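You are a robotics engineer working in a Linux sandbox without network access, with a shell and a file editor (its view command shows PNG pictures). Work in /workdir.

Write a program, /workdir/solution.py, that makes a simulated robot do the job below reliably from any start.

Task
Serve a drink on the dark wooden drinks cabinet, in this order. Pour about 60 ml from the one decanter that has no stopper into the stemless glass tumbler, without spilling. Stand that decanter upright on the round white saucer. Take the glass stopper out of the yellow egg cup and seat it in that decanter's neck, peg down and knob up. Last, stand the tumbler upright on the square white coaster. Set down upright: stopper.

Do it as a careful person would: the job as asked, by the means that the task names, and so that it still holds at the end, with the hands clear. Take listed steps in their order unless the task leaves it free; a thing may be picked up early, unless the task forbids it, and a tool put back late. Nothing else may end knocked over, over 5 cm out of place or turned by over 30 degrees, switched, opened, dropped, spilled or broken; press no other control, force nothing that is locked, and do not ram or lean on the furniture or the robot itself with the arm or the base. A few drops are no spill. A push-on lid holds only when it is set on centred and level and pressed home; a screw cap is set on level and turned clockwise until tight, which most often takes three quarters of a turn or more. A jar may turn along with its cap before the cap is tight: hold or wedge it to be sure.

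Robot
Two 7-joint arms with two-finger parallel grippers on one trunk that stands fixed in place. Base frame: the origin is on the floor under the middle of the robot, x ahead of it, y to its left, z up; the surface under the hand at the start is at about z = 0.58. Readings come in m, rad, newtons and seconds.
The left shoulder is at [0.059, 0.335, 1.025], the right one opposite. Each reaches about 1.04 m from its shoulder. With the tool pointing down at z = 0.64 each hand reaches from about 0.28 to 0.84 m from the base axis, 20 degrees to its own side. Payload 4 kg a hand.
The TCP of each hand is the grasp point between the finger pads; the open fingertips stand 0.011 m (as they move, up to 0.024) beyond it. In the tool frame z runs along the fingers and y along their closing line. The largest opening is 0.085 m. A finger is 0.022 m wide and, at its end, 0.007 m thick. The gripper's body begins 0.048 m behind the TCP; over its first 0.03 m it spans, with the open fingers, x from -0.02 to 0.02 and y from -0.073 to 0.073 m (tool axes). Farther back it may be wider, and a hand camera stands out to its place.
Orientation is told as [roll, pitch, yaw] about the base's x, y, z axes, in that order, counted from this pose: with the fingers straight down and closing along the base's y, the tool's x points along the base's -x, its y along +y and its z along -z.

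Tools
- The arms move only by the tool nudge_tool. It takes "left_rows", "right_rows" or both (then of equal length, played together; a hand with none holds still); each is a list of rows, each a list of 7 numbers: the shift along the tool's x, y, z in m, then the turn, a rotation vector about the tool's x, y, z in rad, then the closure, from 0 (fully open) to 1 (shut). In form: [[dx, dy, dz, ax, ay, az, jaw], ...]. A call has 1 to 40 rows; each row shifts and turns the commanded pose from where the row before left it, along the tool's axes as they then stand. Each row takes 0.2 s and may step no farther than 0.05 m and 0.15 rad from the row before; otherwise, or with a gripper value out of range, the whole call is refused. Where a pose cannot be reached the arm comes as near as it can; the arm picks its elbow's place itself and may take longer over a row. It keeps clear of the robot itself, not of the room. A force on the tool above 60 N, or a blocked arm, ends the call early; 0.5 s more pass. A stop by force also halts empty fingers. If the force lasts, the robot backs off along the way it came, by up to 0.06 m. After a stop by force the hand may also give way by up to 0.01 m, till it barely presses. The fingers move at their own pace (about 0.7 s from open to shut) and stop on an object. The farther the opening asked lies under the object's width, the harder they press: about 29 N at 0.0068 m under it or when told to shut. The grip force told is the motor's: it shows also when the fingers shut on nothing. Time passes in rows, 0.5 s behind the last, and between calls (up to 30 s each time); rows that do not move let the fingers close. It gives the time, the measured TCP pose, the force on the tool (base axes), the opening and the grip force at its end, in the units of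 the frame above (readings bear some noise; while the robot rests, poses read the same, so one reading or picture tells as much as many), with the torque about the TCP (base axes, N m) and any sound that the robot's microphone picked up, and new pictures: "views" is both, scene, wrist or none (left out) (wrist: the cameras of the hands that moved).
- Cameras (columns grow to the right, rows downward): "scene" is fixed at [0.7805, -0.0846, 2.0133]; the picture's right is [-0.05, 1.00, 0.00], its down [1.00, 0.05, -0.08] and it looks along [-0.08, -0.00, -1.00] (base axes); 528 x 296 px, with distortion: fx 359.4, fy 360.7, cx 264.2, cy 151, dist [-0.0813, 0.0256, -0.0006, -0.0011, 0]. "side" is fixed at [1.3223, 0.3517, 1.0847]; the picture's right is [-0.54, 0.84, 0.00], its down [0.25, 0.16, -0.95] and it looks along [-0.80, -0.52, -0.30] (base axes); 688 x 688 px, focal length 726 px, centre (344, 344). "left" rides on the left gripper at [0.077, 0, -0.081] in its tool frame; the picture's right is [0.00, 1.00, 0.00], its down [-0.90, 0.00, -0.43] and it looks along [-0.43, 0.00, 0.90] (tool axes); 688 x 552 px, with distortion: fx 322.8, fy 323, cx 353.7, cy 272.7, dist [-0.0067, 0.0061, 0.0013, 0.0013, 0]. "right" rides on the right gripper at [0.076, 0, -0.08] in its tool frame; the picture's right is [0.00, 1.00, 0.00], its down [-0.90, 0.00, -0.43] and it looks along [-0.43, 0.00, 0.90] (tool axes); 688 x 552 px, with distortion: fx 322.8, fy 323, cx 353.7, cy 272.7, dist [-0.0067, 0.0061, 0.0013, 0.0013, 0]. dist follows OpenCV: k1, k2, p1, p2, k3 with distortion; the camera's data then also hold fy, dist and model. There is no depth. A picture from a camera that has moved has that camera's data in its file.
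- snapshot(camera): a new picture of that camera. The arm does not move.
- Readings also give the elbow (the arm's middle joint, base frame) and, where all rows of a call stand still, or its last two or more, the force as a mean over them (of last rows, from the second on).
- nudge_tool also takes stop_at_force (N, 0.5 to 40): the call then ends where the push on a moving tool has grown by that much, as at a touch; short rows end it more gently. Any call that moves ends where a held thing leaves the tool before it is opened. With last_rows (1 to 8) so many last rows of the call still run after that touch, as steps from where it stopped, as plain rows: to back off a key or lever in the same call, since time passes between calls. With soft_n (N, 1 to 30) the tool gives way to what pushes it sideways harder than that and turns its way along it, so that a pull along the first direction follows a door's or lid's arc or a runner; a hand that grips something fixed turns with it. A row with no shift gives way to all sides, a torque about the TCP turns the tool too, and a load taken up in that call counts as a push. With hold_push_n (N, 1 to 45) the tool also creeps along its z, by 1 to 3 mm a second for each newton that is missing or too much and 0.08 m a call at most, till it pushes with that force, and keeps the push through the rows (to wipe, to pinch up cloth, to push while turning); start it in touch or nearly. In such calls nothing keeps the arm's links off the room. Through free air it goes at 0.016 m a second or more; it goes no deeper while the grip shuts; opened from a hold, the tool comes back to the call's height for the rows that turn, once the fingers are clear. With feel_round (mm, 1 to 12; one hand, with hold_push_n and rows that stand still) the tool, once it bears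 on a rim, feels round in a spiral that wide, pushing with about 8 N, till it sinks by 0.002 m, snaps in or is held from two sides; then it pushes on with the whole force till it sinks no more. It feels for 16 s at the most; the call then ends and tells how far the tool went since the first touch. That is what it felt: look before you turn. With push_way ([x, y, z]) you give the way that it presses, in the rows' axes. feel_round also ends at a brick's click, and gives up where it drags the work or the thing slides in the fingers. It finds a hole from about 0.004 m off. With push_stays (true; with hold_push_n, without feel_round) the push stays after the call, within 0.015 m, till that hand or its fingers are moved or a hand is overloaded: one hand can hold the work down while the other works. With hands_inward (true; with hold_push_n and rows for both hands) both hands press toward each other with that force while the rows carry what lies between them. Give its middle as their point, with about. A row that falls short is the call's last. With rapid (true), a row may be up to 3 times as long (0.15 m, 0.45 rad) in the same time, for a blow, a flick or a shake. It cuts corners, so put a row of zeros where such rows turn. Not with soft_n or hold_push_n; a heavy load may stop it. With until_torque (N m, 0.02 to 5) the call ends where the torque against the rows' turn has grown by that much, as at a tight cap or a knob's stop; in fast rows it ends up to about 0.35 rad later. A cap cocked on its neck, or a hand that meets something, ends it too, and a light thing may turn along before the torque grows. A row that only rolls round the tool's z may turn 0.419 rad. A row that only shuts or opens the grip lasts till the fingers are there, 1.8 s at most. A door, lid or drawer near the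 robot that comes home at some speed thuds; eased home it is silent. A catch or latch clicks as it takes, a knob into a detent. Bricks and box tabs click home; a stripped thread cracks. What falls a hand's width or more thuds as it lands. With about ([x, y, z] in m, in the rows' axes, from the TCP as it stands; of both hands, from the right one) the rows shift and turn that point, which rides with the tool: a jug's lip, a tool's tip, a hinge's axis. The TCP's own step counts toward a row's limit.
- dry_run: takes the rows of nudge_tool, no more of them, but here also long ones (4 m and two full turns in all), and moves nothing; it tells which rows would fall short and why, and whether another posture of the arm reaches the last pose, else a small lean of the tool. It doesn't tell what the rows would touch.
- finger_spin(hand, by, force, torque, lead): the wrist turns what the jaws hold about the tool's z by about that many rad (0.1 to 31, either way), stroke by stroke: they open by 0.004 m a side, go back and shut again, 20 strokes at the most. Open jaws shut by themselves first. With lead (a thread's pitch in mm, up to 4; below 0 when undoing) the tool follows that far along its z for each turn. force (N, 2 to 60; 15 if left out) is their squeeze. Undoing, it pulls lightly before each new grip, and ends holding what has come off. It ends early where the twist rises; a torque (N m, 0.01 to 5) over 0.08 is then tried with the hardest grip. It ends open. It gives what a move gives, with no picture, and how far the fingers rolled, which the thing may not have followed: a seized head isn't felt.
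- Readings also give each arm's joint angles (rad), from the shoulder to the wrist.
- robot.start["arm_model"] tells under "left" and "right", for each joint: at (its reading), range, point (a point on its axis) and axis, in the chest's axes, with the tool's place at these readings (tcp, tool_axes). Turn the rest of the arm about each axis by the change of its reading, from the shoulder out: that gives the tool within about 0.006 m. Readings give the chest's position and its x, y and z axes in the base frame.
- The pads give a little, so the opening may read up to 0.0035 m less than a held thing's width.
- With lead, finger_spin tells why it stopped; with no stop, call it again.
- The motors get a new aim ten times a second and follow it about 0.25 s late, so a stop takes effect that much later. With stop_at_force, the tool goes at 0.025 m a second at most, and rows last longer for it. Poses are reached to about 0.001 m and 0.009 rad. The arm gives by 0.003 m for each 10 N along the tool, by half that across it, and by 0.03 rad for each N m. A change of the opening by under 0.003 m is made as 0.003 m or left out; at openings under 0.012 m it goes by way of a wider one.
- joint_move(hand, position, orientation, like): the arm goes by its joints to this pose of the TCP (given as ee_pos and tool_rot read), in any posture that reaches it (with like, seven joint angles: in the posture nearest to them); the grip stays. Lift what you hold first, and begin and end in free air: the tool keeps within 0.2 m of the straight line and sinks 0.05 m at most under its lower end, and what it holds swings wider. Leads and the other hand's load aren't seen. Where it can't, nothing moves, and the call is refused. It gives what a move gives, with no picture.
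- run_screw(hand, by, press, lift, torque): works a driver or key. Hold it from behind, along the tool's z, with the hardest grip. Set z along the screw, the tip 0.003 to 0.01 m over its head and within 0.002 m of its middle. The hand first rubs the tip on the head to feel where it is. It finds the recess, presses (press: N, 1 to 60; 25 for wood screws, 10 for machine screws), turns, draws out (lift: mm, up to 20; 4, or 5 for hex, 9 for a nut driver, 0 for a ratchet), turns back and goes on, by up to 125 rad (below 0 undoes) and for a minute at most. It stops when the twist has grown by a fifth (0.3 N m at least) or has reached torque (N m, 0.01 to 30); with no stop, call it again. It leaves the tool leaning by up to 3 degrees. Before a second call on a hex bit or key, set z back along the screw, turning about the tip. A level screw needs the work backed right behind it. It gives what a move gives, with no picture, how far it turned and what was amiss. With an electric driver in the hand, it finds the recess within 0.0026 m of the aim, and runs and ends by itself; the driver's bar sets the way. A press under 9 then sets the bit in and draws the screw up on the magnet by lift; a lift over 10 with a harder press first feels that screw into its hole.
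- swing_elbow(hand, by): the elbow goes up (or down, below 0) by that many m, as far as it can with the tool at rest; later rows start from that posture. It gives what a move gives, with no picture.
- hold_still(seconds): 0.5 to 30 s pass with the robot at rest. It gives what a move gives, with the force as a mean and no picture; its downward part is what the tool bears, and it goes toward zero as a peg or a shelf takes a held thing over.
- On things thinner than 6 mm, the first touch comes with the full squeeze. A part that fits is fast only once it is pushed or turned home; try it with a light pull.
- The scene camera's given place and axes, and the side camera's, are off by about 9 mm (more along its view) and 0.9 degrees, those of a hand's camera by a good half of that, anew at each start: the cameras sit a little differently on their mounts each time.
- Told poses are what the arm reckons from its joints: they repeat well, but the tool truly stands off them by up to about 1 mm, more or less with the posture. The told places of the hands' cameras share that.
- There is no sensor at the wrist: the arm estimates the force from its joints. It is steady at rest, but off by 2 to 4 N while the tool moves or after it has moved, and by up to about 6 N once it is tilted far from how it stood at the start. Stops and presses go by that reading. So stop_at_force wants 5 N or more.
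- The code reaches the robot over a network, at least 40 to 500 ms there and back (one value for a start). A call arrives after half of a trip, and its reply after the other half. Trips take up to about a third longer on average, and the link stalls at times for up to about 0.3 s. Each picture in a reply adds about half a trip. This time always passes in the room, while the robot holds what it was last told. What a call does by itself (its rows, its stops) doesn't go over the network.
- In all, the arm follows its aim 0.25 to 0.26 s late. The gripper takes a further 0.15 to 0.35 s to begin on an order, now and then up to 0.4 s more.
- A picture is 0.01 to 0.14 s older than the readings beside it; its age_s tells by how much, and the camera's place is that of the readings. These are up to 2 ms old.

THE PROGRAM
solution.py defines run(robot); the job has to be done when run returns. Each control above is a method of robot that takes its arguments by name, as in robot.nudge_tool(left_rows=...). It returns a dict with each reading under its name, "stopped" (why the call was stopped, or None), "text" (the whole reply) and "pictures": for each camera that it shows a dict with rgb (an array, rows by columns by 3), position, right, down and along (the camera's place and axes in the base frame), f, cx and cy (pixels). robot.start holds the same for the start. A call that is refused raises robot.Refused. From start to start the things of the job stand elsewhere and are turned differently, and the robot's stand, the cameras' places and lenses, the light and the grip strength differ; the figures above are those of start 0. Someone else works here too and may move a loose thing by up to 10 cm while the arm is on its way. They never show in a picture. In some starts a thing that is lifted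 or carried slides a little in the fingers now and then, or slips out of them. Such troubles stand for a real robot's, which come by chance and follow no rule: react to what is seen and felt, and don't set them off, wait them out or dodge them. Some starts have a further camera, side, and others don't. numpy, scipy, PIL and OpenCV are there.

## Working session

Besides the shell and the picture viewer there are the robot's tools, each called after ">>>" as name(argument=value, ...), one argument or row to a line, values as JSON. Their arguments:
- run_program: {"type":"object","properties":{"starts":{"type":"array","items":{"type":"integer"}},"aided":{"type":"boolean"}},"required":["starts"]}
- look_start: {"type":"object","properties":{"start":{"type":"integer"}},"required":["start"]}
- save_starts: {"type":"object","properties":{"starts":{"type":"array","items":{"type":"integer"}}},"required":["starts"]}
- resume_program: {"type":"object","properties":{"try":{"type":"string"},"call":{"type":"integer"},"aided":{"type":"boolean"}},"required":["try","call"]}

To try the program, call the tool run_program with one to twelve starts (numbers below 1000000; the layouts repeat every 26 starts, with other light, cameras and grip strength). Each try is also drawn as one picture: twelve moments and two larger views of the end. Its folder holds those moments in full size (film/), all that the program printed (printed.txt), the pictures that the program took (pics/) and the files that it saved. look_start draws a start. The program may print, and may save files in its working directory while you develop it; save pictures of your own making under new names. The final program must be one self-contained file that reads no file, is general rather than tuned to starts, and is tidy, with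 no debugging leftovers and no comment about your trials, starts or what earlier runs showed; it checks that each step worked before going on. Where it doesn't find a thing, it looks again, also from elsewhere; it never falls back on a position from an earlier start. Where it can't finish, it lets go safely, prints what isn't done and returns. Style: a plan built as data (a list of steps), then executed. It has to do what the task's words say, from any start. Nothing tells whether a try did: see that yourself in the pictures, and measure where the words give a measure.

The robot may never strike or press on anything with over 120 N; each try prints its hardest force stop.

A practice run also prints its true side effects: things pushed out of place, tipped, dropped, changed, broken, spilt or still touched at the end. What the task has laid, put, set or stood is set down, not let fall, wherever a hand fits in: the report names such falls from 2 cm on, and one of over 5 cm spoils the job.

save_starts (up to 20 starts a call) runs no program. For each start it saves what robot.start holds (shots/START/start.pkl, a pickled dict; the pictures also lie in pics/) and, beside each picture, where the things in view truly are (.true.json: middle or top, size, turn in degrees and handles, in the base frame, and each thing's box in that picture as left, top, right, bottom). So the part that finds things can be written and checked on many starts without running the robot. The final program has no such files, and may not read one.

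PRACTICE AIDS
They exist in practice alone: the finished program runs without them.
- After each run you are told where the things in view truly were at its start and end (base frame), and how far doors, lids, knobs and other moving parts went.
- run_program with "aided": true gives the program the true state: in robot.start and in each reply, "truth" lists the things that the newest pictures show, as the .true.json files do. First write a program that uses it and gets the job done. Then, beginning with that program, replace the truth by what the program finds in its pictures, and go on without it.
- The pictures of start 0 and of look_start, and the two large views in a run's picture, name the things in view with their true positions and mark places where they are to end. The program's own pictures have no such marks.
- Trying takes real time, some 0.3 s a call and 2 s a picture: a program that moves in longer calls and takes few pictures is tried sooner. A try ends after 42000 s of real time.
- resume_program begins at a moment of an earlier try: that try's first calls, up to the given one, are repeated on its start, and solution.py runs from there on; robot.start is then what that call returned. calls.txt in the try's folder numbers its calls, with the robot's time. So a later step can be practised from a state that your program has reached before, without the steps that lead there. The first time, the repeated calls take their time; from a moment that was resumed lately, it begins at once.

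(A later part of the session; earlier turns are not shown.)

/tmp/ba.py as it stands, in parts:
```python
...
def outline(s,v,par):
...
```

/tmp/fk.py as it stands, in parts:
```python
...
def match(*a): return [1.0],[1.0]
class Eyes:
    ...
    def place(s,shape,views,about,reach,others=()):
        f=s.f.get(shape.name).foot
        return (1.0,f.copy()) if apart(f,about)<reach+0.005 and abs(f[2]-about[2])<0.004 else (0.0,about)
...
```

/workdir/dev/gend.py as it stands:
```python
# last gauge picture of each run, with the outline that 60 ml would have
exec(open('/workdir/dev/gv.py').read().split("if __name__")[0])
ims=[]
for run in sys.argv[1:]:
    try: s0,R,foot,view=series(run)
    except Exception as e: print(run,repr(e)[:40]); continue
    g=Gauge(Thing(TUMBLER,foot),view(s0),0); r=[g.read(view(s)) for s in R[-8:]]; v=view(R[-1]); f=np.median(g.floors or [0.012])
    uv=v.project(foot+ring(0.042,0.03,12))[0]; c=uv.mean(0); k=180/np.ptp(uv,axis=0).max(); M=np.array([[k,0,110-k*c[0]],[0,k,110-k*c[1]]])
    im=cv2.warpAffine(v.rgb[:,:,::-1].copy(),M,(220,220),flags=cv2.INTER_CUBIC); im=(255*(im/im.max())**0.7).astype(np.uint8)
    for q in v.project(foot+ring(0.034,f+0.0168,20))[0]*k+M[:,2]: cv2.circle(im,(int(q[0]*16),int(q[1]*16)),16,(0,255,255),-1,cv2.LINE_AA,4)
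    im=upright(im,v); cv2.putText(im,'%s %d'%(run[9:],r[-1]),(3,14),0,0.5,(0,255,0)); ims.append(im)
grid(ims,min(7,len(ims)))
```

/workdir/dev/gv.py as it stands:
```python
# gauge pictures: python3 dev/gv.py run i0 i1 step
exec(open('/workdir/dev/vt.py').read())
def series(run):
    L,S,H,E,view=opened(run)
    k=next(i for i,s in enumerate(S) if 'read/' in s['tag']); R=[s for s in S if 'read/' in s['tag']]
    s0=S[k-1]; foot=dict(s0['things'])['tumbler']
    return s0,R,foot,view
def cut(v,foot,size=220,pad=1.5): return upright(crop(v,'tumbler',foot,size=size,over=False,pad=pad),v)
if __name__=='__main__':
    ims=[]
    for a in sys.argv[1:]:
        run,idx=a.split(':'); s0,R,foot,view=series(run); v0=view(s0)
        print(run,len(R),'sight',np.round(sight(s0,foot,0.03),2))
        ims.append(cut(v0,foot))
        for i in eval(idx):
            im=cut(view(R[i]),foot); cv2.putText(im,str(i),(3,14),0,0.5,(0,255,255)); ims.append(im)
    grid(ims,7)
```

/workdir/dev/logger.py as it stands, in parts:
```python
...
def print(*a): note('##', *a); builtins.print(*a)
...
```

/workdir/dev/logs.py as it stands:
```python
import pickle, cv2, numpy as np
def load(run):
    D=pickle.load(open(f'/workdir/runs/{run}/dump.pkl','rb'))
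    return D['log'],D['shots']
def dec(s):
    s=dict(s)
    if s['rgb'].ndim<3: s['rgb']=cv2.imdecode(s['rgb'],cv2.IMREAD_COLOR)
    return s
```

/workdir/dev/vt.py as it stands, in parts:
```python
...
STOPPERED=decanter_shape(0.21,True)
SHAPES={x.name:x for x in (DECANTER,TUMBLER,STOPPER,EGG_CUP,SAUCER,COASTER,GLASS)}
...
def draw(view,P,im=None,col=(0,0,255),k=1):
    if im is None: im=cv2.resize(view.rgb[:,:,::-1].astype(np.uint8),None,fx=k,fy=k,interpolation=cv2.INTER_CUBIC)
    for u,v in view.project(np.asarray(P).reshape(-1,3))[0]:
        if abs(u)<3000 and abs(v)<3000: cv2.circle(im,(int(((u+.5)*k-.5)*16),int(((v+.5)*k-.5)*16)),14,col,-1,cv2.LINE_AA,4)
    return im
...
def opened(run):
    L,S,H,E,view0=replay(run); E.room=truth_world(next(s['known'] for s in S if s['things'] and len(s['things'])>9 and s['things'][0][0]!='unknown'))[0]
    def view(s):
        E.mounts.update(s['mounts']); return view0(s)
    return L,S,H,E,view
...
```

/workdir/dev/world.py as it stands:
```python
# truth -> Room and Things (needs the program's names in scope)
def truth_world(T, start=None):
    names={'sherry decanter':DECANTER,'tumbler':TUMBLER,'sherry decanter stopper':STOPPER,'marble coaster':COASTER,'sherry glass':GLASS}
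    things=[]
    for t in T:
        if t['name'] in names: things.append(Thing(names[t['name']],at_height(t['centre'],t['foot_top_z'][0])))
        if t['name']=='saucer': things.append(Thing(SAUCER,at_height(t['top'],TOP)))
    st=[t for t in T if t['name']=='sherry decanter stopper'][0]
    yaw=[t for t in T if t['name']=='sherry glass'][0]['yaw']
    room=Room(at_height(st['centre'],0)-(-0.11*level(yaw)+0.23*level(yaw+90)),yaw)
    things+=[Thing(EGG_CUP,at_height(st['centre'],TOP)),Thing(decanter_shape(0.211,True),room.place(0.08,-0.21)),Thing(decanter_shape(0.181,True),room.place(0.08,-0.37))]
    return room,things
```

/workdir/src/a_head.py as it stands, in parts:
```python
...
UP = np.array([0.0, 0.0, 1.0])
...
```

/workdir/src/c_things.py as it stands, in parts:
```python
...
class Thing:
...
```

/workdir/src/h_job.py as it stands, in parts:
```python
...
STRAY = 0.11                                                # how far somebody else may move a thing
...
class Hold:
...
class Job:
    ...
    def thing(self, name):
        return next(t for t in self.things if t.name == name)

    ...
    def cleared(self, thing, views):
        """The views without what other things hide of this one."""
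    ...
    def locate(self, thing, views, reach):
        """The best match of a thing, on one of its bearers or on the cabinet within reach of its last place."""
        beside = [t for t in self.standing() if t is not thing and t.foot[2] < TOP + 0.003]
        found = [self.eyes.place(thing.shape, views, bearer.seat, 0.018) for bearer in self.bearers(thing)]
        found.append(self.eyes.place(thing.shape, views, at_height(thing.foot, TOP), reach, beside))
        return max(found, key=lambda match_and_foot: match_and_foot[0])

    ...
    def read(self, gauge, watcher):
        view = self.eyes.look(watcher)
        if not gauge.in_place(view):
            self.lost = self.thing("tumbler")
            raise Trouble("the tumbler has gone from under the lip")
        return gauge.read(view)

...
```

```bash
cd /workdir && grep -v "^[0-9]* read" runs/022_start71/notes.txt | cut -c1-200 | head -40; python3 dev/gend.py 022_start71; cat dev/logger.py | head -80
```

```text
34 find_all 9 views; egg cup(-1.6 -1.1); saucer(-0.9 0.3); coaster(-0.0 1.3); stopper; decante(-0.3 -1.7); stopper; stopper(-1.6 -1.1); tumbler(-1.4 0.1); stemmed; stemmed; stemmed
44 confirm tumbler lr fit 0.37 shift (1.4 -1.6) err (-0.0 -1.4)
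48 confirm tumbler lr fit 0.37 shift (0.7 1.6) err (0.7 0.2)
51 take right tumbler dip 40 draw 0 cost 12.0 w 0.0775 f 33.8 tumbler 0.00 tilt 0.2 true 0 err (-0.0 0.0 0.0) w 0.0775
59 see_in_hand tumbler 0.37 tilt 0.5 true 0 err (1.1 0.2 -0.9) w 0.0775
63 see_in_hand tumbler 0.39 tilt 0.1 true 0 err (0.4 0.4 -0.9) w 0.0775
65 lower -1.1
70 confirm tumbler lr fit 0.39 shift (-0.3 0.8) err (0.6 0.8)
81 confirm decanter lr fit 0.33 shift (1.1 2.6) err (0.8 1.0)
85 confirm decanter lr fit 0.36 shift (-0.0 -0.0) err (0.7 0.9)
88 take left decanter dip 0 draw 0 cost 6.2 w 0.0332 f 34.9 decanter 0.00 tilt 0.0 true 0 err (1.0 -0.2 -0.5) w 0.0332
## pour about 60 ml into the tumbler: the tumbler is not to be seen in its place
106 seek tumbler err (-1.5 -0.0)
110 confirm tumbler r fit 0.43 shift (0.7 -1.0) err (-0.9 -1.0)
118 confirm tumbler r fit 0.33 shift (1.0 0.2) err (0.2 -0.8)
121 confirm tumbler r fit 0.33 shift (0.9 0.1) err (0.0 -1.0)
124 confirm tumbler r fit 0.34 shift (1.0 0.2) err (0.2 -0.8)
201 see_in_hand decanter 0.31 tilt 4.7 true 5 err (0.4 -0.3 0.7) w 0.0327
201 confirm saucer rlr fit 0.76 shift (0.7 0.0) err (-0.2 0.3)
205 see_in_hand decanter 0.33 tilt 0.4 true 0 err (-0.5 -0.1 -0.1) w 0.0327
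205 confirm saucer rlr fit 0.76 shift (0.0 0.0) err (-0.2 0.3)
207 lower 0.8
212 confirm decanter lr fit 0.39 shift (-2.3 0.7) err (-0.5 1.0) tilt 1
REFUSED 216 joint_move left [ 1.15  1.63  0.43  1.44 -0.84 -1.39 -0.24] it found no way there; nothing moved
218 confirm decanter lrrl fit 0.40 shift (-0.5 0.1) err (-1.0 1.1) tilt 1
228 confirm stopper lr fit 0.55 shift (1.6 1.1) err (0.0 -0.0)
232 confirm stopper lr fit 0.56 shift (-0.2 -0.6) err (-0.2 -0.6)
235 take right stopper dip 70 draw 0 cost 0.6 w 0.0397 f 35.2 stopper 0.00 tilt 0.1 true 0 err (-0.2 0.4 -0.5) w 0.0397
244 see_in_hand stopper 0.31 tilt 0.3 true 0 err (-0.2 -0.5 -0.8) w 0.0397
244 confirm decanter lr fit 0.34 shift (-2.0 -2.4) err (-3.1 -1.3) tilt 1
248 see_in_hand stopper 0.29 tilt 0.2 true 0 err (-0.5 -0.5 -0.8) w 0.0397
248 confirm decanter lr fit 0.34 shift (-2.0 -2.7) err (-3.0 -1.6) tilt 1
250 lower 0.2
250 land dec (-2.0 0.0) tilt 1 stopper (-3.0 1.0 214.0) tilt 0 saucer [0.776, -0.177] -26.0
255 confirm stopper lr fit 0.35 shift (-0.8 -0.5) err (-0.8 -0.4) tilt 1
263 confirm tumbler lr fit 0.37 shift (0.8 0.5) err (-0.0 -0.6)
267 confirm tumbler lr fit 0.32 shift (0.5 0.3) err (0.4 -0.2)
270 take left tumbler dip 25 draw 0 cost 0.3 w 0.0767 f 34.8 tumbler 0.00 tilt 0.2 true 0 err (0.3 -0.4 -0.0) w 0.0767
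279 see_in_hand tumbler 0.51 tilt 0.7 true 0 err (-0.1 -0.9 -0.9) w 0.0767
279 confirm coaster lr fit 0.80 shift (-0.3 -0.8) err (-0.3 0.4)


import pickle, time, traceback, inspect, builtins
NOTES = []
def note(*a): NOTES.append(' '.join(str(x) for x in a))
def print(*a): note('##', *a); builtins.print(*a)
TRUE = {'decanter': 'sherry decanter', 'tumbler': 'tumbler', 'stopper': 'sherry decanter stopper', 'coaster': 'marble coaster', 'saucer': 'saucer', 'egg cup': 'egg cup'}
def mm(v): return '(' + ' '.join('%.1f' % x for x in 1000 * np.asarray(v)) + ')'
class Logged:
    """dev only: keeps replies, pictures and truth"""
    def __init__(s, robot):
        s.r = robot; s.start = robot.start; s.Refused = robot.Refused; s.log = []; s.shots = []; s.known = []; s.state = {}; s.job = None
        s.keep('start', {}, robot.start)
    def true(s, name):
        return next((t for t in s.known if t['name'] == TRUE.get(name, name)), None)
    def keep(s, name, kw, r):
        s.state.update({k: v for k, v in r.items() if k not in ('pictures', 'truth', 'text')})
        T = r.get('truth') or []
        tag = '/'.join(f.function for f in inspect.stack(0)[2:12] if f.function not in ('call', 'f', '<listcomp>', 'run', 'picture', 'trace', 'plain_run', '<module>', 'accomplish', 'look', 'spied'))
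        hold = s.job and s.job.hold
        for t in T:
            old = [o for o in s.known if o['name'] == t['name']]; c = lambda t: np.array(t.get('centre', t.get('top')))
            if old and not (hold and TRUE[hold.thing.name] == t['name']) and t['name'] not in ('blue-rimmed saucer', 'wine glass'):
                o = min(old, key=lambda o: np.linalg.norm(c(o) - c(t)))
                if np.linalg.norm(c(o) - c(t)) > 0.012 and (t['name'] != 'sherry glass' or apart(c(o), c(t)) < 0.11):
                    note('TRUEMOVE', len(s.log), tag, t['name'], c(o), c(t), 'tilt', t.get('tilt'), 'tcp', np.round([np.linalg.norm(c(o) - s.state[h + '_ee_pos']) for h in HANDS], 2))
        names = {t['name'] for t in T if t['name'] != 'sherry glass'}
        new = [t for t in T if t['name'] == 'sherry glass']
        s.known = [t for t in s.known if t['name'] not in names and not (t['name'] == 'sherry glass' and any(apart(t['centre'], n['centre']) < 0.11 for n in new))] + list(T)
        s.log.append((name, tag, kw, {k: v for k, v in r.items() if k not in ('pictures',)}))
        for c, p in (r.get('pictures') or {}).items():
            s.shots.append(dict(p, rgb=cv2.imencode('.png', p['rgb'])[1], camera=c, tag=tag, call=len(s.log) - 1, truth=T, known=list(s.known), state=dict(s.state),
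                                mounts=s.job and dict(s.job.eyes.mounts), things=s.job and [(t.name, t.foot.copy()) for t in s.job.things],
                                hold=hold and (hold.hand, hold.thing.name, hold.foot, hold.up)))
        if r.get('stopped') and ('stop_at_force' not in kw or 'changed by as much' not in r['stopped']): note('STOPPED', len(s.log) - 1, tag, r['stopped'][:150])
    def __getattr__(s, name):
        def f(**kw):
            try: r = getattr(s.r, name)(**kw)
            except s.Refused as e:
                note('REFUSED', len(s.log), name, kw.get('hand'), np.round(kw.get('like', 0), 2), str(e)[:80]); raise
            s.keep(name, kw, r); return r
        return f
def spy(cls, name, say):
    old = getattr(cls, name)
    def spied(self, *a, **k):
        r = old(self, *a, **k)
        try: text = say(self, r, *a, **k)
        except Exception as e: text = None
        if text: note(len(LOG.log) - 1, name, text)
        return r
    setattr(cls, name, spied)
def miss(name, foot):
    t = LOG.true(name)
    return mm((foot - np.array(t.get('centre', t.get('top'))))[:2]) + (' tilt %d' % t['tilt'] if t.get('tilt') else '') if t else ''
def said_hand(e, fit, hold, views):
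    p, R = e.hands.pose(hold.hand); t = LOG.true(hold.thing.name); up = R @ hold.up
    return f"{hold.thing.name} {fit:.2f} tilt {np.degrees(np.arccos(min(up[2], 1))):.1f} " + (f"true {t['tilt']} err {mm(p + R @ hold.foot + up * hold.thing.height / 2 - t['centre'])}" if t else '') + f" w {e.hands.width(hold.hand)}"
spy(Eyes, 'find_all', lambda e, r, views: f'{len(views)} views; ' + '; '.join(t.name[:7] + miss(t.name, t.foot) for t in r))
spy(Job, 'confirm', lambda j, r, thing, views: f"{thing.name} {''.join(v.camera[0] for v in views)} fit {j.eyes.place(thing.shape, j.cleared(thing, views), thing.foot, 0.012)[0]:.2f} shift {mm((r - thing.foot)[:2])} err {miss(thing.name, r)}")
spy(Eyes, 'see_in_hand', said_hand)
spy(Job, 'lower', lambda j, r, *a, **k: '%.1f' % (1000 * r))
spy(Job, 'take', lambda j, r, hand, thing, way: f"{hand} {thing.name} dip {np.degrees(np.arcsin(-j.hands.pose(hand)[1][2, 2])):.0f} draw {1000 * apart(way.leg('lift').position[0], way.leg('grasp').position[0]):.0f} cost {way.cost[0]:.1f} w {j.hands.width(hand)} f {j.hands.readings[hand + '_grip_force']} " + said_hand(j.eyes, 0, j.hold, []))
def lean(j):
    d, s, p = LOG.true('decanter'), LOG.true('saucer'), LOG.true('stopper')
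    return f"dec {mm(np.subtract(d['centre'], s['top'])[:2])} tilt {d['tilt']} stopper {mm(np.subtract(p['centre'], s['top']))} tilt {p['tilt']} saucer {s['top'][:2]} {s.get('yaw')}"
spy(Job, 'land', lambda j, r, place, b: b.shape is DECANTER and lean(j))
spy(Job, 'watch', lambda j, r, *a, **k: None if r else 'NOWATCH')
spy(Job, 'seek', lambda j, r, t: t.name + ' err ' + miss(t.name, t.foot))
spy(Job, 'read', lambda j, r, g, w: f"t {j.hands.time:.1f} tilt {j.tilt:.1f} ml {r:.0f} true {(LOG.true('decanter') or {}).get('tilt')}")
plain_run, plain_init = run, Job.__init__
def init(self, robot): plain_init(self, robot); robot.job = self
Job.__init__ = init
def run(robot):
    global LOG
    LOG = Logged(robot)
    try:
        plain_run(LOG)
        for c in (*HANDS, 'scene'): LOG.snapshot(camera=c)
    except Exception:
        print(traceback.format_exc())
```

```bash
cd /workdir && cat src/b_view.py src/d_arm.py
```

```text
# ------------------------------------------------------------------------------------ pictures

CLEAR_EDGE = 4000


class View:
    """A picture without its distortion, with its camera, and the edges in it."""

    def __init__(self, picture, mounts, hiders=()):
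        self.camera, self.mounts = picture["camera"], mounts
        self.told = np.array(picture["position"]), np.array([picture[k] for k in ("right", "down", "along")])
        self.focal = np.array([picture["f"], picture.get("fy", picture["f"])], np.float32)
        self.centre = np.array([picture["cx"], picture["cy"]], np.float32) - 0.5
        lens = np.array([[self.focal[0], 0, self.centre[0]], [0, self.focal[1], self.centre[1]], [0, 0, 1]])
        rgb = np.ascontiguousarray(picture["rgb"])
        maps = cv2.initUndistortRectifyMap(lens, np.array(picture.get("dist", np.zeros(5))), None, lens,
                                           rgb.shape[1::-1], cv2.CV_32FC1)
        self.rgb = cv2.remap(rgb, *maps, cv2.INTER_CUBIC, borderMode=cv2.BORDER_REPLICATE)
        self.hiders, self.fields = hiders, {}
        self.mask()

    def frame(self, mount=None):
        """Place and axes (as rows) of the camera, put right by what is known of its mount."""
        mount = self.mounts[self.camera] if mount is None else mount
        position, axes = self.told
        return position + mount[3:] @ axes, turn(mount[:3]) @ axes

    @property
    def eye(self):
        return self.frame()[0]

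    def project(self, points, mount=None):
        position, axes = self.frame(mount)
        local = (points - position) @ axes.T
        return local[..., :2] / np.maximum(local[..., 2:], 1e-3) * self.focal + self.centre, local[..., 2]

    @staticmethod
    def sample(image, pixels):
        flat = np.ascontiguousarray(pixels, np.float32).reshape(-1, pixels.shape[-2], 2)
        parts = [cv2.remap(image, part, None, cv2.INTER_LINEAR) for part in np.array_split(flat, 1 + len(flat) // 30000)]
        return np.concatenate(parts).reshape(pixels.shape[:-1] + image.shape[2:])

    def at(self, image, points):
        """What an image of this view shows at points, and whether they are in sight."""
        pixels, depth = self.project(points)
        return self.sample(image, pixels), (depth > 0.02) & (depth < self.sample(self.depth, pixels))

    def mask(self):
        """Work out up to which depth nothing hides each pixel; the hiders are convex bodies, given by points."""
        self.depth = np.pad(np.full(np.subtract(self.rgb.shape[:2], 8), 9.0, np.float32), 4)
        for pixels, depth in sorted(map(self.project, self.hiders), key=lambda body: -body[1].mean()):
            if (depth > 0.01).sum() > 2:
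                hull = cv2.convexHull(pixels[depth > 0.01].clip(-9000, 9000).astype(np.int32))
                cv2.fillConvexPoly(self.depth[4:-4, 4:-4], hull - 4, max(float(depth.mean()), 0.0))

    def hidden_by(self, hiders):
        """This view with other hiders."""
        view = copy(self)
        view.hiders = hiders
        view.mask()
        return view

    def share(self, colour):
        """How much each pixel is of this colour; a clear difference is about 1."""
        rgb = self.rgb.astype(np.float32)
        red, green, blue = np.moveaxis(rgb, 2, 0)
        bright = np.percentile(rgb[::4, ::4].min(axis=2), 92)
        if colour == "white":
            return np.log(np.maximum(rgb.min(axis=2), 0.25 * bright) + 25) / 0.9
        if colour in ("light", "dark"):
            return np.log(rgb.mean(axis=2) + 15) / (2.3 if colour == "light" else -2.3)
        if colour == "yellow":
            return (((np.minimum(red, 1.1 * green) - blue) / (red + 25) - 0.25) / 0.4).clip(0, 1)
        return np.interp(green / bright, (0.08, 0.2, 0.34, 0.48), (0, 1, 1, 0)).astype(np.float32)

    def field(self, colour, blur):
        """For a colour: the way in which it fades. For none: the edges' direction, as a doubled angle.

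        Either is about CLEAR_EDGE long on a clear edge. Only the last few are kept, to spare memory.
        """
        if (colour, blur) not in self.fields:
            image = self.share(colour)[..., None] if colour else np.sqrt(self.rgb.astype(np.float32) + 12)
            if colour or not blur:
                spread = max(blur, 0.8)
                smooth = cv2.GaussianBlur(image, (0, 0), spread)
                gx, gy = (cv2.Sobel(smooth, cv2.CV_32F, a, 1 - a, scale=1 / 8) for a in (1, 0))
            if colour:
                field = -2.5 * CLEAR_EDGE * np.hypot(spread, 1) * np.dstack([gx, gy])
            elif blur:
                field = cv2.GaussianBlur(self.field(None, 0), (0, 0), blur)
            else:
                strength = (gx * gx + gy * gy).mean(axis=2)
                floor = 4 * np.percentile(strength[::3, ::3], 40) + 0.002
                field = np.dstack([(gx * gx - gy * gy).mean(axis=2), 2 * (gx * gy).mean(axis=2)])
                field *= CLEAR_EDGE / np.sqrt((strength + 0.3) * (strength + floor))[..., None]
            if len(self.fields) > 5:
                del self.fields[next(iter(self.fields))]
            self.fields[colour, blur] = np.rint(field).astype(np.int16)
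        return self.fields[colour, blur]

    def across(self, points, normals, colour, blur):
        """How well edges run through points across these normals, and whether they are in sight."""
        field, seen = self.at(self.field(colour, blur), points)
        field = field / np.float32(CLEAR_EDGE)
        x, y = np.moveaxis(normals @ self.frame()[1][:2].T, -1, 0)
        square = x * x + y * y + 1e-12
        if colour:
            return (field[..., 0] * x + field[..., 1] * y) / np.sqrt(square), seen
        return (field[..., 0] * (x * x - y * y) + field[..., 1] * 2 * x * y) / square, seen


class Round:
    """The outline of a round thing: walls of (height, radius); rings and a ball of (height, radius, degrees in view)."""

    def __init__(self, walls=(), rings=(), ball=None, colour=None, step=0.006):
        self.colour, self.ball = colour, ball
        self.walls = np.array([(z0 + t * (z1 - z0), r0 + t * (r1 - r0), (r1 - r0) / (z1 - z0))
                               for wall in walls for (z0, r0), (z1, r1) in zip(wall, wall[1:])
                               for t in self.shares(np.hypot(z1 - z0, r1 - r0) / step)] * 2).reshape(-1, 3)
        self.rings = np.array([(z, r, np.radians(arc) * (t - 0.5)) for z, r, arc in rings
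                               for t in self.shares(np.radians(arc) * r / step)]).reshape(-1, 3)
        self.around = np.radians(ball[2]) * (self.shares(np.radians(ball[2]) * ball[1] / step) - 0.5) if ball else None

    @staticmethod
    def shares(count):
        count = max(1, round(count))
        return (np.arange(count) + 0.5) / count

    def __call__(self, foot, up, eye):
        """For each pose: points on the outline, the outward normals there, and which of the points exist."""
        rise = dot(eye - foot, up)[:, None]
        front = eye - foot - rise * up
        far = np.linalg.norm(front, axis=1, keepdims=True) + 1e-9
        frame = np.stack([front / far, np.cross(up, front / far), up + 0 * front], axis=1)
        z, r, slope = self.walls.T
        cos = (r - slope * (z - rise)) / far
        exists = np.abs(cos) < 0.97
        sin = np.sqrt(1 - cos.clip(-1, 1) ** 2) * np.repeat([1, -1], len(z) // 2)
        parts = [((r * cos, r * sin, z), (cos, sin, -slope))]
        z, r, angle = self.rings.T
        cos, sin = np.cos(angle), np.sin(angle)
        parts.append(((r * cos, r * sin, z), ((rise - z) * cos, (rise - z) * sin, r - far * cos)))
        if self.ball:
            (z, r, _), dip = self.ball, np.arctan2(rise - self.ball[0], far)
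            normal = -np.sin(dip) * np.cos(self.around), np.sin(self.around), np.cos(dip) * np.cos(self.around)
            parts.append(((r * normal[0], r * normal[1], z + r * normal[2]), normal))
        points, normals = (np.concatenate([np.stack(np.broadcast_arrays(*part[i], far)[:3], axis=2) for part in parts], axis=1)
                           for i in (0, 1))
        exists = np.pad(exists, ((0, 0), (0, points.shape[1] - exists.shape[1])), constant_values=True)
        return foot[:, None] + points @ frame, normals @ frame, exists


class Slab:
    """The outline of a level slab with four corners. Its pose is the middle of its underside, and its heading."""

    def __init__(self, half, height, colour=None, step=0.008):
        self.colour, self.height = colour, height
        self.edge = np.array([(half[k % 2], half[1 - k % 2] * (1.9 * t - 0.95), 90 * k)
                              for k in range(4) for t in Round.shares(2 * half[1 - k % 2] / step)])

    def __call__(self, foot, ahead, eye):
        out, along, side = self.edge.T
        angle = np.arctan2(ahead[..., 1:2], ahead[..., :1]) + np.radians(side) + 0 * foot[:, :1]
        outward = np.stack([np.cos(angle), np.sin(angle), 0 * angle], axis=2)
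        tangent = np.cross(UP, outward)
        points = foot[:, None] + out[:, None] * outward + along[:, None] * tangent
        points[..., 2] += np.where(dot(eye - points, outward) > 0, 0.15, 1) * self.height
        return points, np.cross(tangent, eye - points), np.ones(angle.shape, bool)


def match(outline, foot, axis, views, coarse=0.0):
    """How well an outline shows at each of these poses, give or take so much; and how much of it is in sight."""
    total, count = 0.0, 0.0
    for view in views:
        points, normals, exists = outline(foot, axis, view.eye)
        spread = 0.5 * coarse * view.focal[0] / np.linalg.norm(points[len(points) // 2].mean(axis=0) - view.eye)
        fit, seen = view.across(points, normals, outline.colour, 2 ** round(np.log2(spread)) if spread > 0.7 else 0)
        total, count = total + np.mean(fit * (seen & exists), axis=1), count + np.mean(seen & exists, axis=1)
    return total / (count + 0.3), count


def search(score, start, steps, reach, finest=0.0003, rivals=1):
    """The best values on a grid about a start, refined. score takes values and a length for how coarse they are.

    steps are the grid's (the first is a length), and reach tells how many of them it goes each way.
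    """
    steps, results = np.array(steps, float), []
    grid = start + steps * np.array(list(product(*(range(-n, n + 1) for n in np.broadcast_to(reach, len(steps))))))
    scores = np.concatenate([score(part, steps[0]) for part in np.array_split(grid, 1 + len(grid) // 1000)])
    near = np.array(list(product(*[(-2, -1, 0, 1, 2) if len(steps) < 3 else (-1, 0, 1)] * len(steps))))
    for _ in range(rivals):
        best, step = grid[np.argmax(scores)], steps
        scores[(np.abs(grid - best) < 2.5 * steps).all(axis=1)] = -np.inf
        while step[0] > finest:
            step = step * 0.6
            fits = score(best + near * step, step[0])
            best = best + near[np.argmax(fits)] * step
        results.append((float(fits.max()), best))
    return max(results, key=lambda result: result[0])
# ------------------------------------------------------------------------------------ the arms

# Balls that cover the hand: x, y, z in the tool frame, the radius, and how far y follows the jaw.
HAND_BALLS = np.array(
    [(0, 0, z, 0.047, 0) for z in (-0.26, -0.215, -0.17, -0.125)]
    + [(0, 0, -0.085, 0.038, 0), (0.086, 0, -0.098, 0.027, 0), (-0.046, 0, -0.103, 0.026, 0)]
    + [(x, side * y, z, r, side * follows) for side in (-1, 1) for x, y, z, r, follows in (
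        (0.055, 0.026, -0.158, 0.027, 0), (0, 0.040, -0.066, 0.024, 0.25), (0, 0.014, -0.036, 0.016, 0.9),
        (0, 0.003, -0.012, 0.012, 1), (0, 0.003, 0.008, 0.012, 1))])
# Balls that cover the links: from which joint to which, how far along, and the radius.
LINK_BALLS = [(1, 3, t, 0.055) for t in (0.4, 0.6, 0.8)] + [(1, 3, 1.0, 0.066)] + [
    (3, 5, t, 0.05) for t in (0.25, 0.5, 0.75)] + [(3, 5, 1.0, 0.056)]
# Masses of the links and the hand (kg), placed the same way; 7 stands for the TCP.
LINK_MASSES = [(1, 3, 0.51, 2.33), (3, 5, 0.50, 1.61), (5, 7, 0.45, 2.18)]
SHOULDER_TORQUE = 34.8              # N m that the shoulder lifts with, reckoned by these masses


class Arm:
    """Kinematics of one arm, for many postures at a time (the first axis of every array)."""

    def __init__(self, model, chest):
        self.rest = np.array(model["at"])
        self.low, self.high = np.array(model["range"]).T
        self.points = np.vstack([model["point"], model["tcp"]]) + chest
        self.axes = unit(np.array(model["axis"]))
        self.tool = np.array(model["tool_axes"]).T
        self.skews = [np.cross(np.eye(3), axis) for axis in self.axes]
        points, axes, tool = self.forward(np.zeros((1, 7)))
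        self.upright_tool = tool[0]
        self.senses = np.sign(axes[0].sum(axis=1))
        self.shoulder = at_height(points[0, 0], points[0, 1, 2])
        self.lengths = np.diff(points[0, 1::2, 2])

    def forward(self, q):
        """Joint points with the TCP last, joint axes, and the tool's axes."""
        axes_now = np.tile(np.eye(3), (len(q), 1, 1))
        points, axes = [np.tile(self.points[0], (len(q), 1))], []
        for i, skew in enumerate(self.skews):
            a = (q[:, i] - self.rest[i])[:, None, None]
            axes.append(axes_now @ self.axes[i])
            axes_now = axes_now @ (np.eye(3) + np.sin(a) * skew + (1 - np.cos(a)) * (skew @ skew))
            points.append(points[-1] + axes_now @ (self.points[i + 1] - self.points[i]))
        return np.stack(points, 1), np.stack(axes, 1), axes_now @ self.tool

    def pose(self, q):
        points, _, tool = self.forward(np.array([q]))
        return points[0, 7], tool[0]

    def elbow_circle(self, wrist):
        """The way to the wrist, and up and left across it."""
        along = unit(wrist - self.shoulder)
        up = unit(UP - along * along[:, 2:])
        return along, up, np.cross(up, along)

    def swivel(self, q):
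        """How far the elbow stands round from its highest place, to the left above zero."""
        points = self.forward(q)[0]
        _, up, left = self.elbow_circle(points[:, 5])
        elbow = points[:, 3] - self.shoulder
        return np.degrees(np.arctan2(dot(elbow, left), dot(elbow, up)))

    def approach(self, q, position, axes, rounds=2):
        """The least joint motion to a pose, as the robot makes it; also what is left of the way."""
        for _ in range(rounds):
            points, joints, tool = self.forward(q)
            error = np.hstack([position - points[:, 7], 0.5 * np.cross(tool, axes, axis=1).sum(axis=2)])
            moves = np.concatenate([np.cross(joints, points[:, 7:] - points[:, :7]), joints], axis=2)
            square = np.swapaxes(moves, 1, 2) @ moves + 1e-5 * np.eye(6)
            q = q + (moves @ np.linalg.solve(square, error[:, :, None]))[:, :, 0]
        return q, np.abs(error).max(axis=1)

    def posture(self, position, axes, swivel, flipped):
        """Joint angles for poses, swivels and either turn of the wrist, and whether they reach."""
        upper, fore, hand = self.lengths
        wrist = position - hand * axes[:, :, 2]
        span = np.linalg.norm(wrist - self.shoulder, axis=1, keepdims=True)
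        along, up, left = self.elbow_circle(wrist)
        ahead = np.clip((span ** 2 + upper ** 2 - fore ** 2) / (2 * span), -upper, upper - 1e-4)
        s = np.radians(swivel)[:, None]
        elbow = ahead * along + np.sqrt(upper ** 2 - ahead ** 2) * (np.cos(s) * up + np.sin(s) * left)
        frame, angles = np.tile(np.eye(3), (len(position), 1, 1)), []
        for link in (elbow, wrist - self.shoulder - elbow, axes[:, :, 2]):
            x, y, z = (unit(link)[:, None] @ frame)[:, 0].T
            pair = np.column_stack([np.arctan2(y, x), np.arctan2(np.hypot(x, y), z)])
            if len(angles) == 4:
                flip = (np.cos(pair[:, 0]) < 0) != flipped
                pair[flip] = pair[flip] * [1, -1] - np.sign(pair[flip]) * [np.pi, 0]
            frame = frame @ Rotation.from_euler("ZY", pair).as_matrix()
            angles += list(pair.T)
        rest = np.swapaxes(frame, 1, 2) @ axes @ self.upright_tool.T
        q = np.column_stack(angles + [np.arctan2(rest[:, 1, 0], rest[:, 0, 0])]) * self.senses
        q, error = self.approach(q, position, axes, rounds=4)
        return q, (error < 0.002) & (span[:, 0] < upper + fore)

    def range_left(self, q):
        """Radians to the nearest end of a joint's range; a straight elbow counts as one."""
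        return np.minimum(np.minimum(q - self.low, self.high - q).min(axis=1), q[:, 3] - 0.2)

    @staticmethod
    def balls(points, tool, opening):
        """Middles and radii of the balls that cover arm and hand."""
        links = np.stack([points[:, a] + t * (points[:, b] - points[:, a]) for a, b, t, _ in LINK_BALLS], 1)
        hand = HAND_BALLS[:, :3] + np.outer(HAND_BALLS[:, 4], [0, opening / 2, 0])
        middles = np.concatenate([links, points[:, 7:] + hand @ np.swapaxes(tool, 1, 2)], axis=1)
        return middles, np.concatenate([[ball[3] for ball in LINK_BALLS], HAND_BALLS[:, 3]])

    @staticmethod
    def shoulder_torque(points, joints, weight, weight_at):
        moment = weight * (weight_at - points[:, 1])
        for a, b, t, mass in LINK_MASSES:
            moment = moment + 9.81 * mass * (points[:, a] + t * (points[:, b] - points[:, a]) - points[:, 1])
        return np.abs(dot(np.cross(moment, UP), joints[:, 1]))
```

View /tmp/a.png

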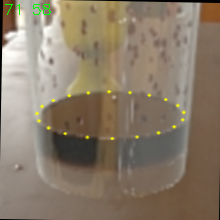

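```bash
cd /workdir && cat dev/vt.py; cat > /tmp/t71.py <<'E'
exec(open('/workdir/dev/vt.py').read())
L,S,H,E,view=opened('022_start71')
for s in S:
    if 88<=s['call']<=110: print(s['call'],s['camera'],s['tag'],[ (t['name'],t['centre']) for t in s['truth'] if t['name']=='tumbler'], [np.round(f,3) for n,f in s['things'] if n=='tumbler'])
ss=[s for s in S if 88<s['call']<=100]
im=[cv2.imdecode(s['rgb'],1)[...,::-1] for s in ss[:2]]
cv2.imwrite('/tmp/b.png',np.hstack(im))
E
python3 /tmp/t71.py
```

```text
# vision test helpers
import sys,time; sys.path.insert(0,'/workdir/dev')
import logs
import glob
for _f in sorted(glob.glob('/workdir/src/[a-g]_*.py')): exec(compile(open(_f).read(),_f,'exec'))
STOPPERED=decanter_shape(0.21,True)
SHAPES={x.name:x for x in (DECANTER,TUMBLER,STOPPER,EGG_CUP,SAUCER,COASTER,GLASS)}
exec(open('/workdir/dev/world.py').read())
def tr(s,name,key='known'):
    return [t for t in s[key] if t['name']==name]
def tfoot(t):
    return at_height(t['top'],TOP) if 'top' in t else at_height(t['centre'],t['foot_top_z'][0])
def draw(view,P,im=None,col=(0,0,255),k=1):
    if im is None: im=cv2.resize(view.rgb[:,:,::-1].astype(np.uint8),None,fx=k,fy=k,interpolation=cv2.INTER_CUBIC)
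    for u,v in view.project(np.asarray(P).reshape(-1,3))[0]:
        if abs(u)<3000 and abs(v)<3000: cv2.circle(im,(int(((u+.5)*k-.5)*16),int(((v+.5)*k-.5)*16)),14,col,-1,cv2.LINE_AA,4)
    return im
def side(view,foot,w=0.07,z0=-0.01,z1=0.22,s=4000,grid=True):
    d=(foot-view.frame()[0])*[1,1,0]; d/=np.linalg.norm(d); r=np.array([d[1],-d[0],0])
    a=np.arange(-w,w,1/s); z=np.arange(z1,z0,-1/s)
    P=foot+a[None,:,None]*r+z[:,None,None]*UP
    uv=view.project(P)[0].astype(np.float32)
    im=cv2.remap(view.rgb[:,:,::-1].copy(),uv,None,cv2.INTER_CUBIC).clip(0,255).astype(np.uint8)
    if grid:
      for zz in np.arange(0,z1,0.01):
        y=int((z1-zz)*s); cv2.putText(im,'%d'%round(zz*1000),(2,y+4),0,0.4,(0,0,255))
        for aa in np.arange(-0.06,0.061,0.01): cv2.circle(im,(int((aa+w)*s),y),1,(0,0,255),-1)
    return im
import pickle
MOUNTS=pickle.load(open('/workdir/dev/mounts.pkl','rb'))
def sight(s,foot,z):
    d=foot+z*UP-s['position']; return np.linalg.norm(d),np.degrees(np.arctan2(-d[2],np.hypot(*d[:2]))),d@s['along']/np.linalg.norm(d), (d@s['down'])/(d@s['along'])
NAMES={'decanter':'sherry decanter','tumbler':'tumbler','stopper':'sherry decanter stopper','coaster':'marble coaster','saucer':'saucer','stemmed glass':'sherry glass','egg cup':'sherry decanter stopper'}
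def true_foot(s,name):
    f=tfoot(tr(s,NAMES[name])[0]); return at_height(f,TOP) if name=='egg cup' else f
def crop(v,name,foot,up=UP,size=300,over=True,pad=1.25):
    P,N,E=SHAPES[name].outline(foot[None],np.array([up]),v.eye); P=P[0][E[0]]; uv=v.project(P)[0]
    c=(uv.max(0)+uv.min(0))/2; r=(uv.max(0)-uv.min(0)).max()/2*pad; k=size/2/r
    M=np.array([[k,0,size/2-k*c[0]],[0,k,size/2-k*c[1]]]); im=cv2.warpAffine(v.rgb[:,:,::-1].copy(),M,(size,size),flags=cv2.INTER_CUBIC)
    if over:
        seen=v.at(v.depth,P)[1]
        for q,ok in zip(uv*k+M[:,2],seen): cv2.circle(im,(int(q[0]*16),int(q[1]*16)),18,(0,0,255) if ok else (255,0,0),-1,cv2.LINE_AA,4)
    return im
def grid(ims,cols,out='/tmp/a.png'):
    ims=list(ims)
    while len(ims)%cols: ims.append(ims[0]*0)
    cv2.imwrite(out,np.vstack([np.hstack(ims[i:i+cols]) for i in range(0,len(ims),cols)]))
class Stub(Hands):
    def __init__(s,start): s.arms={h:Arm(start['arm_model'][h],np.array(start['chest position'])) for h in HANDS}
    def set(s,shot): s.readings=shot['state']; s.shot=shot
    def picture(s,c): return logs.dec(s.shot)
def replay(run):
    L,S=logs.load(run); H=Stub(L[0][3]); E=Eyes(H)
    def view(s):
        H.set(s); return E.look(s['camera'])
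    return L,S,H,E,view
def toolview(s,mounts):
    s=logs.dec(s); h=s['camera']; p=np.array(s['state'][h+'_ee_pos']); R=axes_of(s['state'][h+'_tool_rot'])
    return View(dict(s,position=(s['position']-p)@R,**{k:s[k]@R for k in ('right','down','along')}),mounts)

def surveyed(run):
    L,S,H,E,view=replay(run); sv=[s for s in S if 'survey' in s['tag'] and s['camera'] in HANDS]
    scene=view(S[0]); V=[view(s) for s in sv]; E.find_cabinet([scene]); things=E.find_all(V+[scene])
    return L,S,H,E,view,things

def opened(run):
    L,S,H,E,view0=replay(run); E.room=truth_world(next(s['known'] for s in S if s['things'] and len(s['things'])>9 and s['things'][0][0]!='unknown'))[0]
    def view(s):
        E.mounts.update(s['mounts']); return view0(s)
    return L,S,H,E,view
def held(s):
    h,n,foot,up=s['hold']; p=np.array(s['state'][h+'_ee_pos']); R=axes_of(s['state'][h+'_tool_rot']); return p+R@foot,R@up,p,R
def upright(im,v):
    r,d=v.frame()[1][:2]; a=np.degrees(np.arctan2(-r[2],-d[2])); n=im.shape[0]
    return cv2.warpAffine(im,cv2.getRotationMatrix2D((n/2,n/2),-a,1),(n,n))
91 right pour/_run_code [('tumbler', [0.688, -0.073, 0.626])] [array([ 0.689, -0.072,  0.58 ])]
95 right look_round/seek [('tumbler', [0.688, -0.073, 0.626])] [array([ 0.689, -0.072,  0.58 ])]
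98 right look_round/seek [('tumbler', [0.688, -0.073, 0.626])] [array([ 0.689, -0.072,  0.58 ])]
101 right look_round/seek [('tumbler', [0.688, -0.073, 0.626])] [array([ 0.689, -0.072,  0.58 ])]
104 right look_round/seek [('tumbler', [0.688, -0.073, 0.626])] [array([ 0.689, -0.072,  0.58 ])]
106 scene seek [('tumbler', [0.688, -0.073, 0.626])] [array([ 0.689, -0.072,  0.58 ])]
110 right pour/_run_code [('tumbler', [0.688, -0.073, 0.626])] [array([ 0.686, -0.073,  0.58 ])]
```

```bash
cd /workdir && cat > /tmp/t71.py <<'E'
exec(open('/workdir/dev/vt.py').read())
exec(open('/workdir/src/h_job.py').read())
L,S,H,E,view=opened('022_start71')
s=[s for s in S if s['call']==91][0]
v=view(s)
J=Job.__new__(Job); J.hands=H; J.eyes=E; J.room=E.room; J.setbacks=0
J.things=[Thing(SHAPES.get(n,STOPPERED),f) for n,f in s['things']]
h,n,foot,up=s['hold']; J.hold=Hold(h,J.thing(n),foot,up,0.033,None)
t=J.thing('tumbler'); V=J.cleared(t,[v])
print(match(t.shape.outline,t.foot[None],UP,V), E.place(t.shape,V,t.foot,0.012), J.locate(t,V,STRAY), t.foot)
P=t.shape.outline(t.foot[None],UP[None],v.eye)[0]
im=draw(v,P); r=J.locate(t,V,STRAY)[1]
im=draw(v,t.shape.outline(r[None],UP[None],v.eye)[0],im,(0,255,0))
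cv2.imwrite('/tmp/b.png',im)
E
python3 /tmp/t71.py
```

```text
(array([0.28772537]), array([1.])) (0.3681099152001296, array([ 0.68705673, -0.07168451,  0.58      ])) (0.41517371512335405, array([ 0.55913256, -0.18852018,  0.588     ])) [ 0.68862575 -0.07220291  0.58      ]
```

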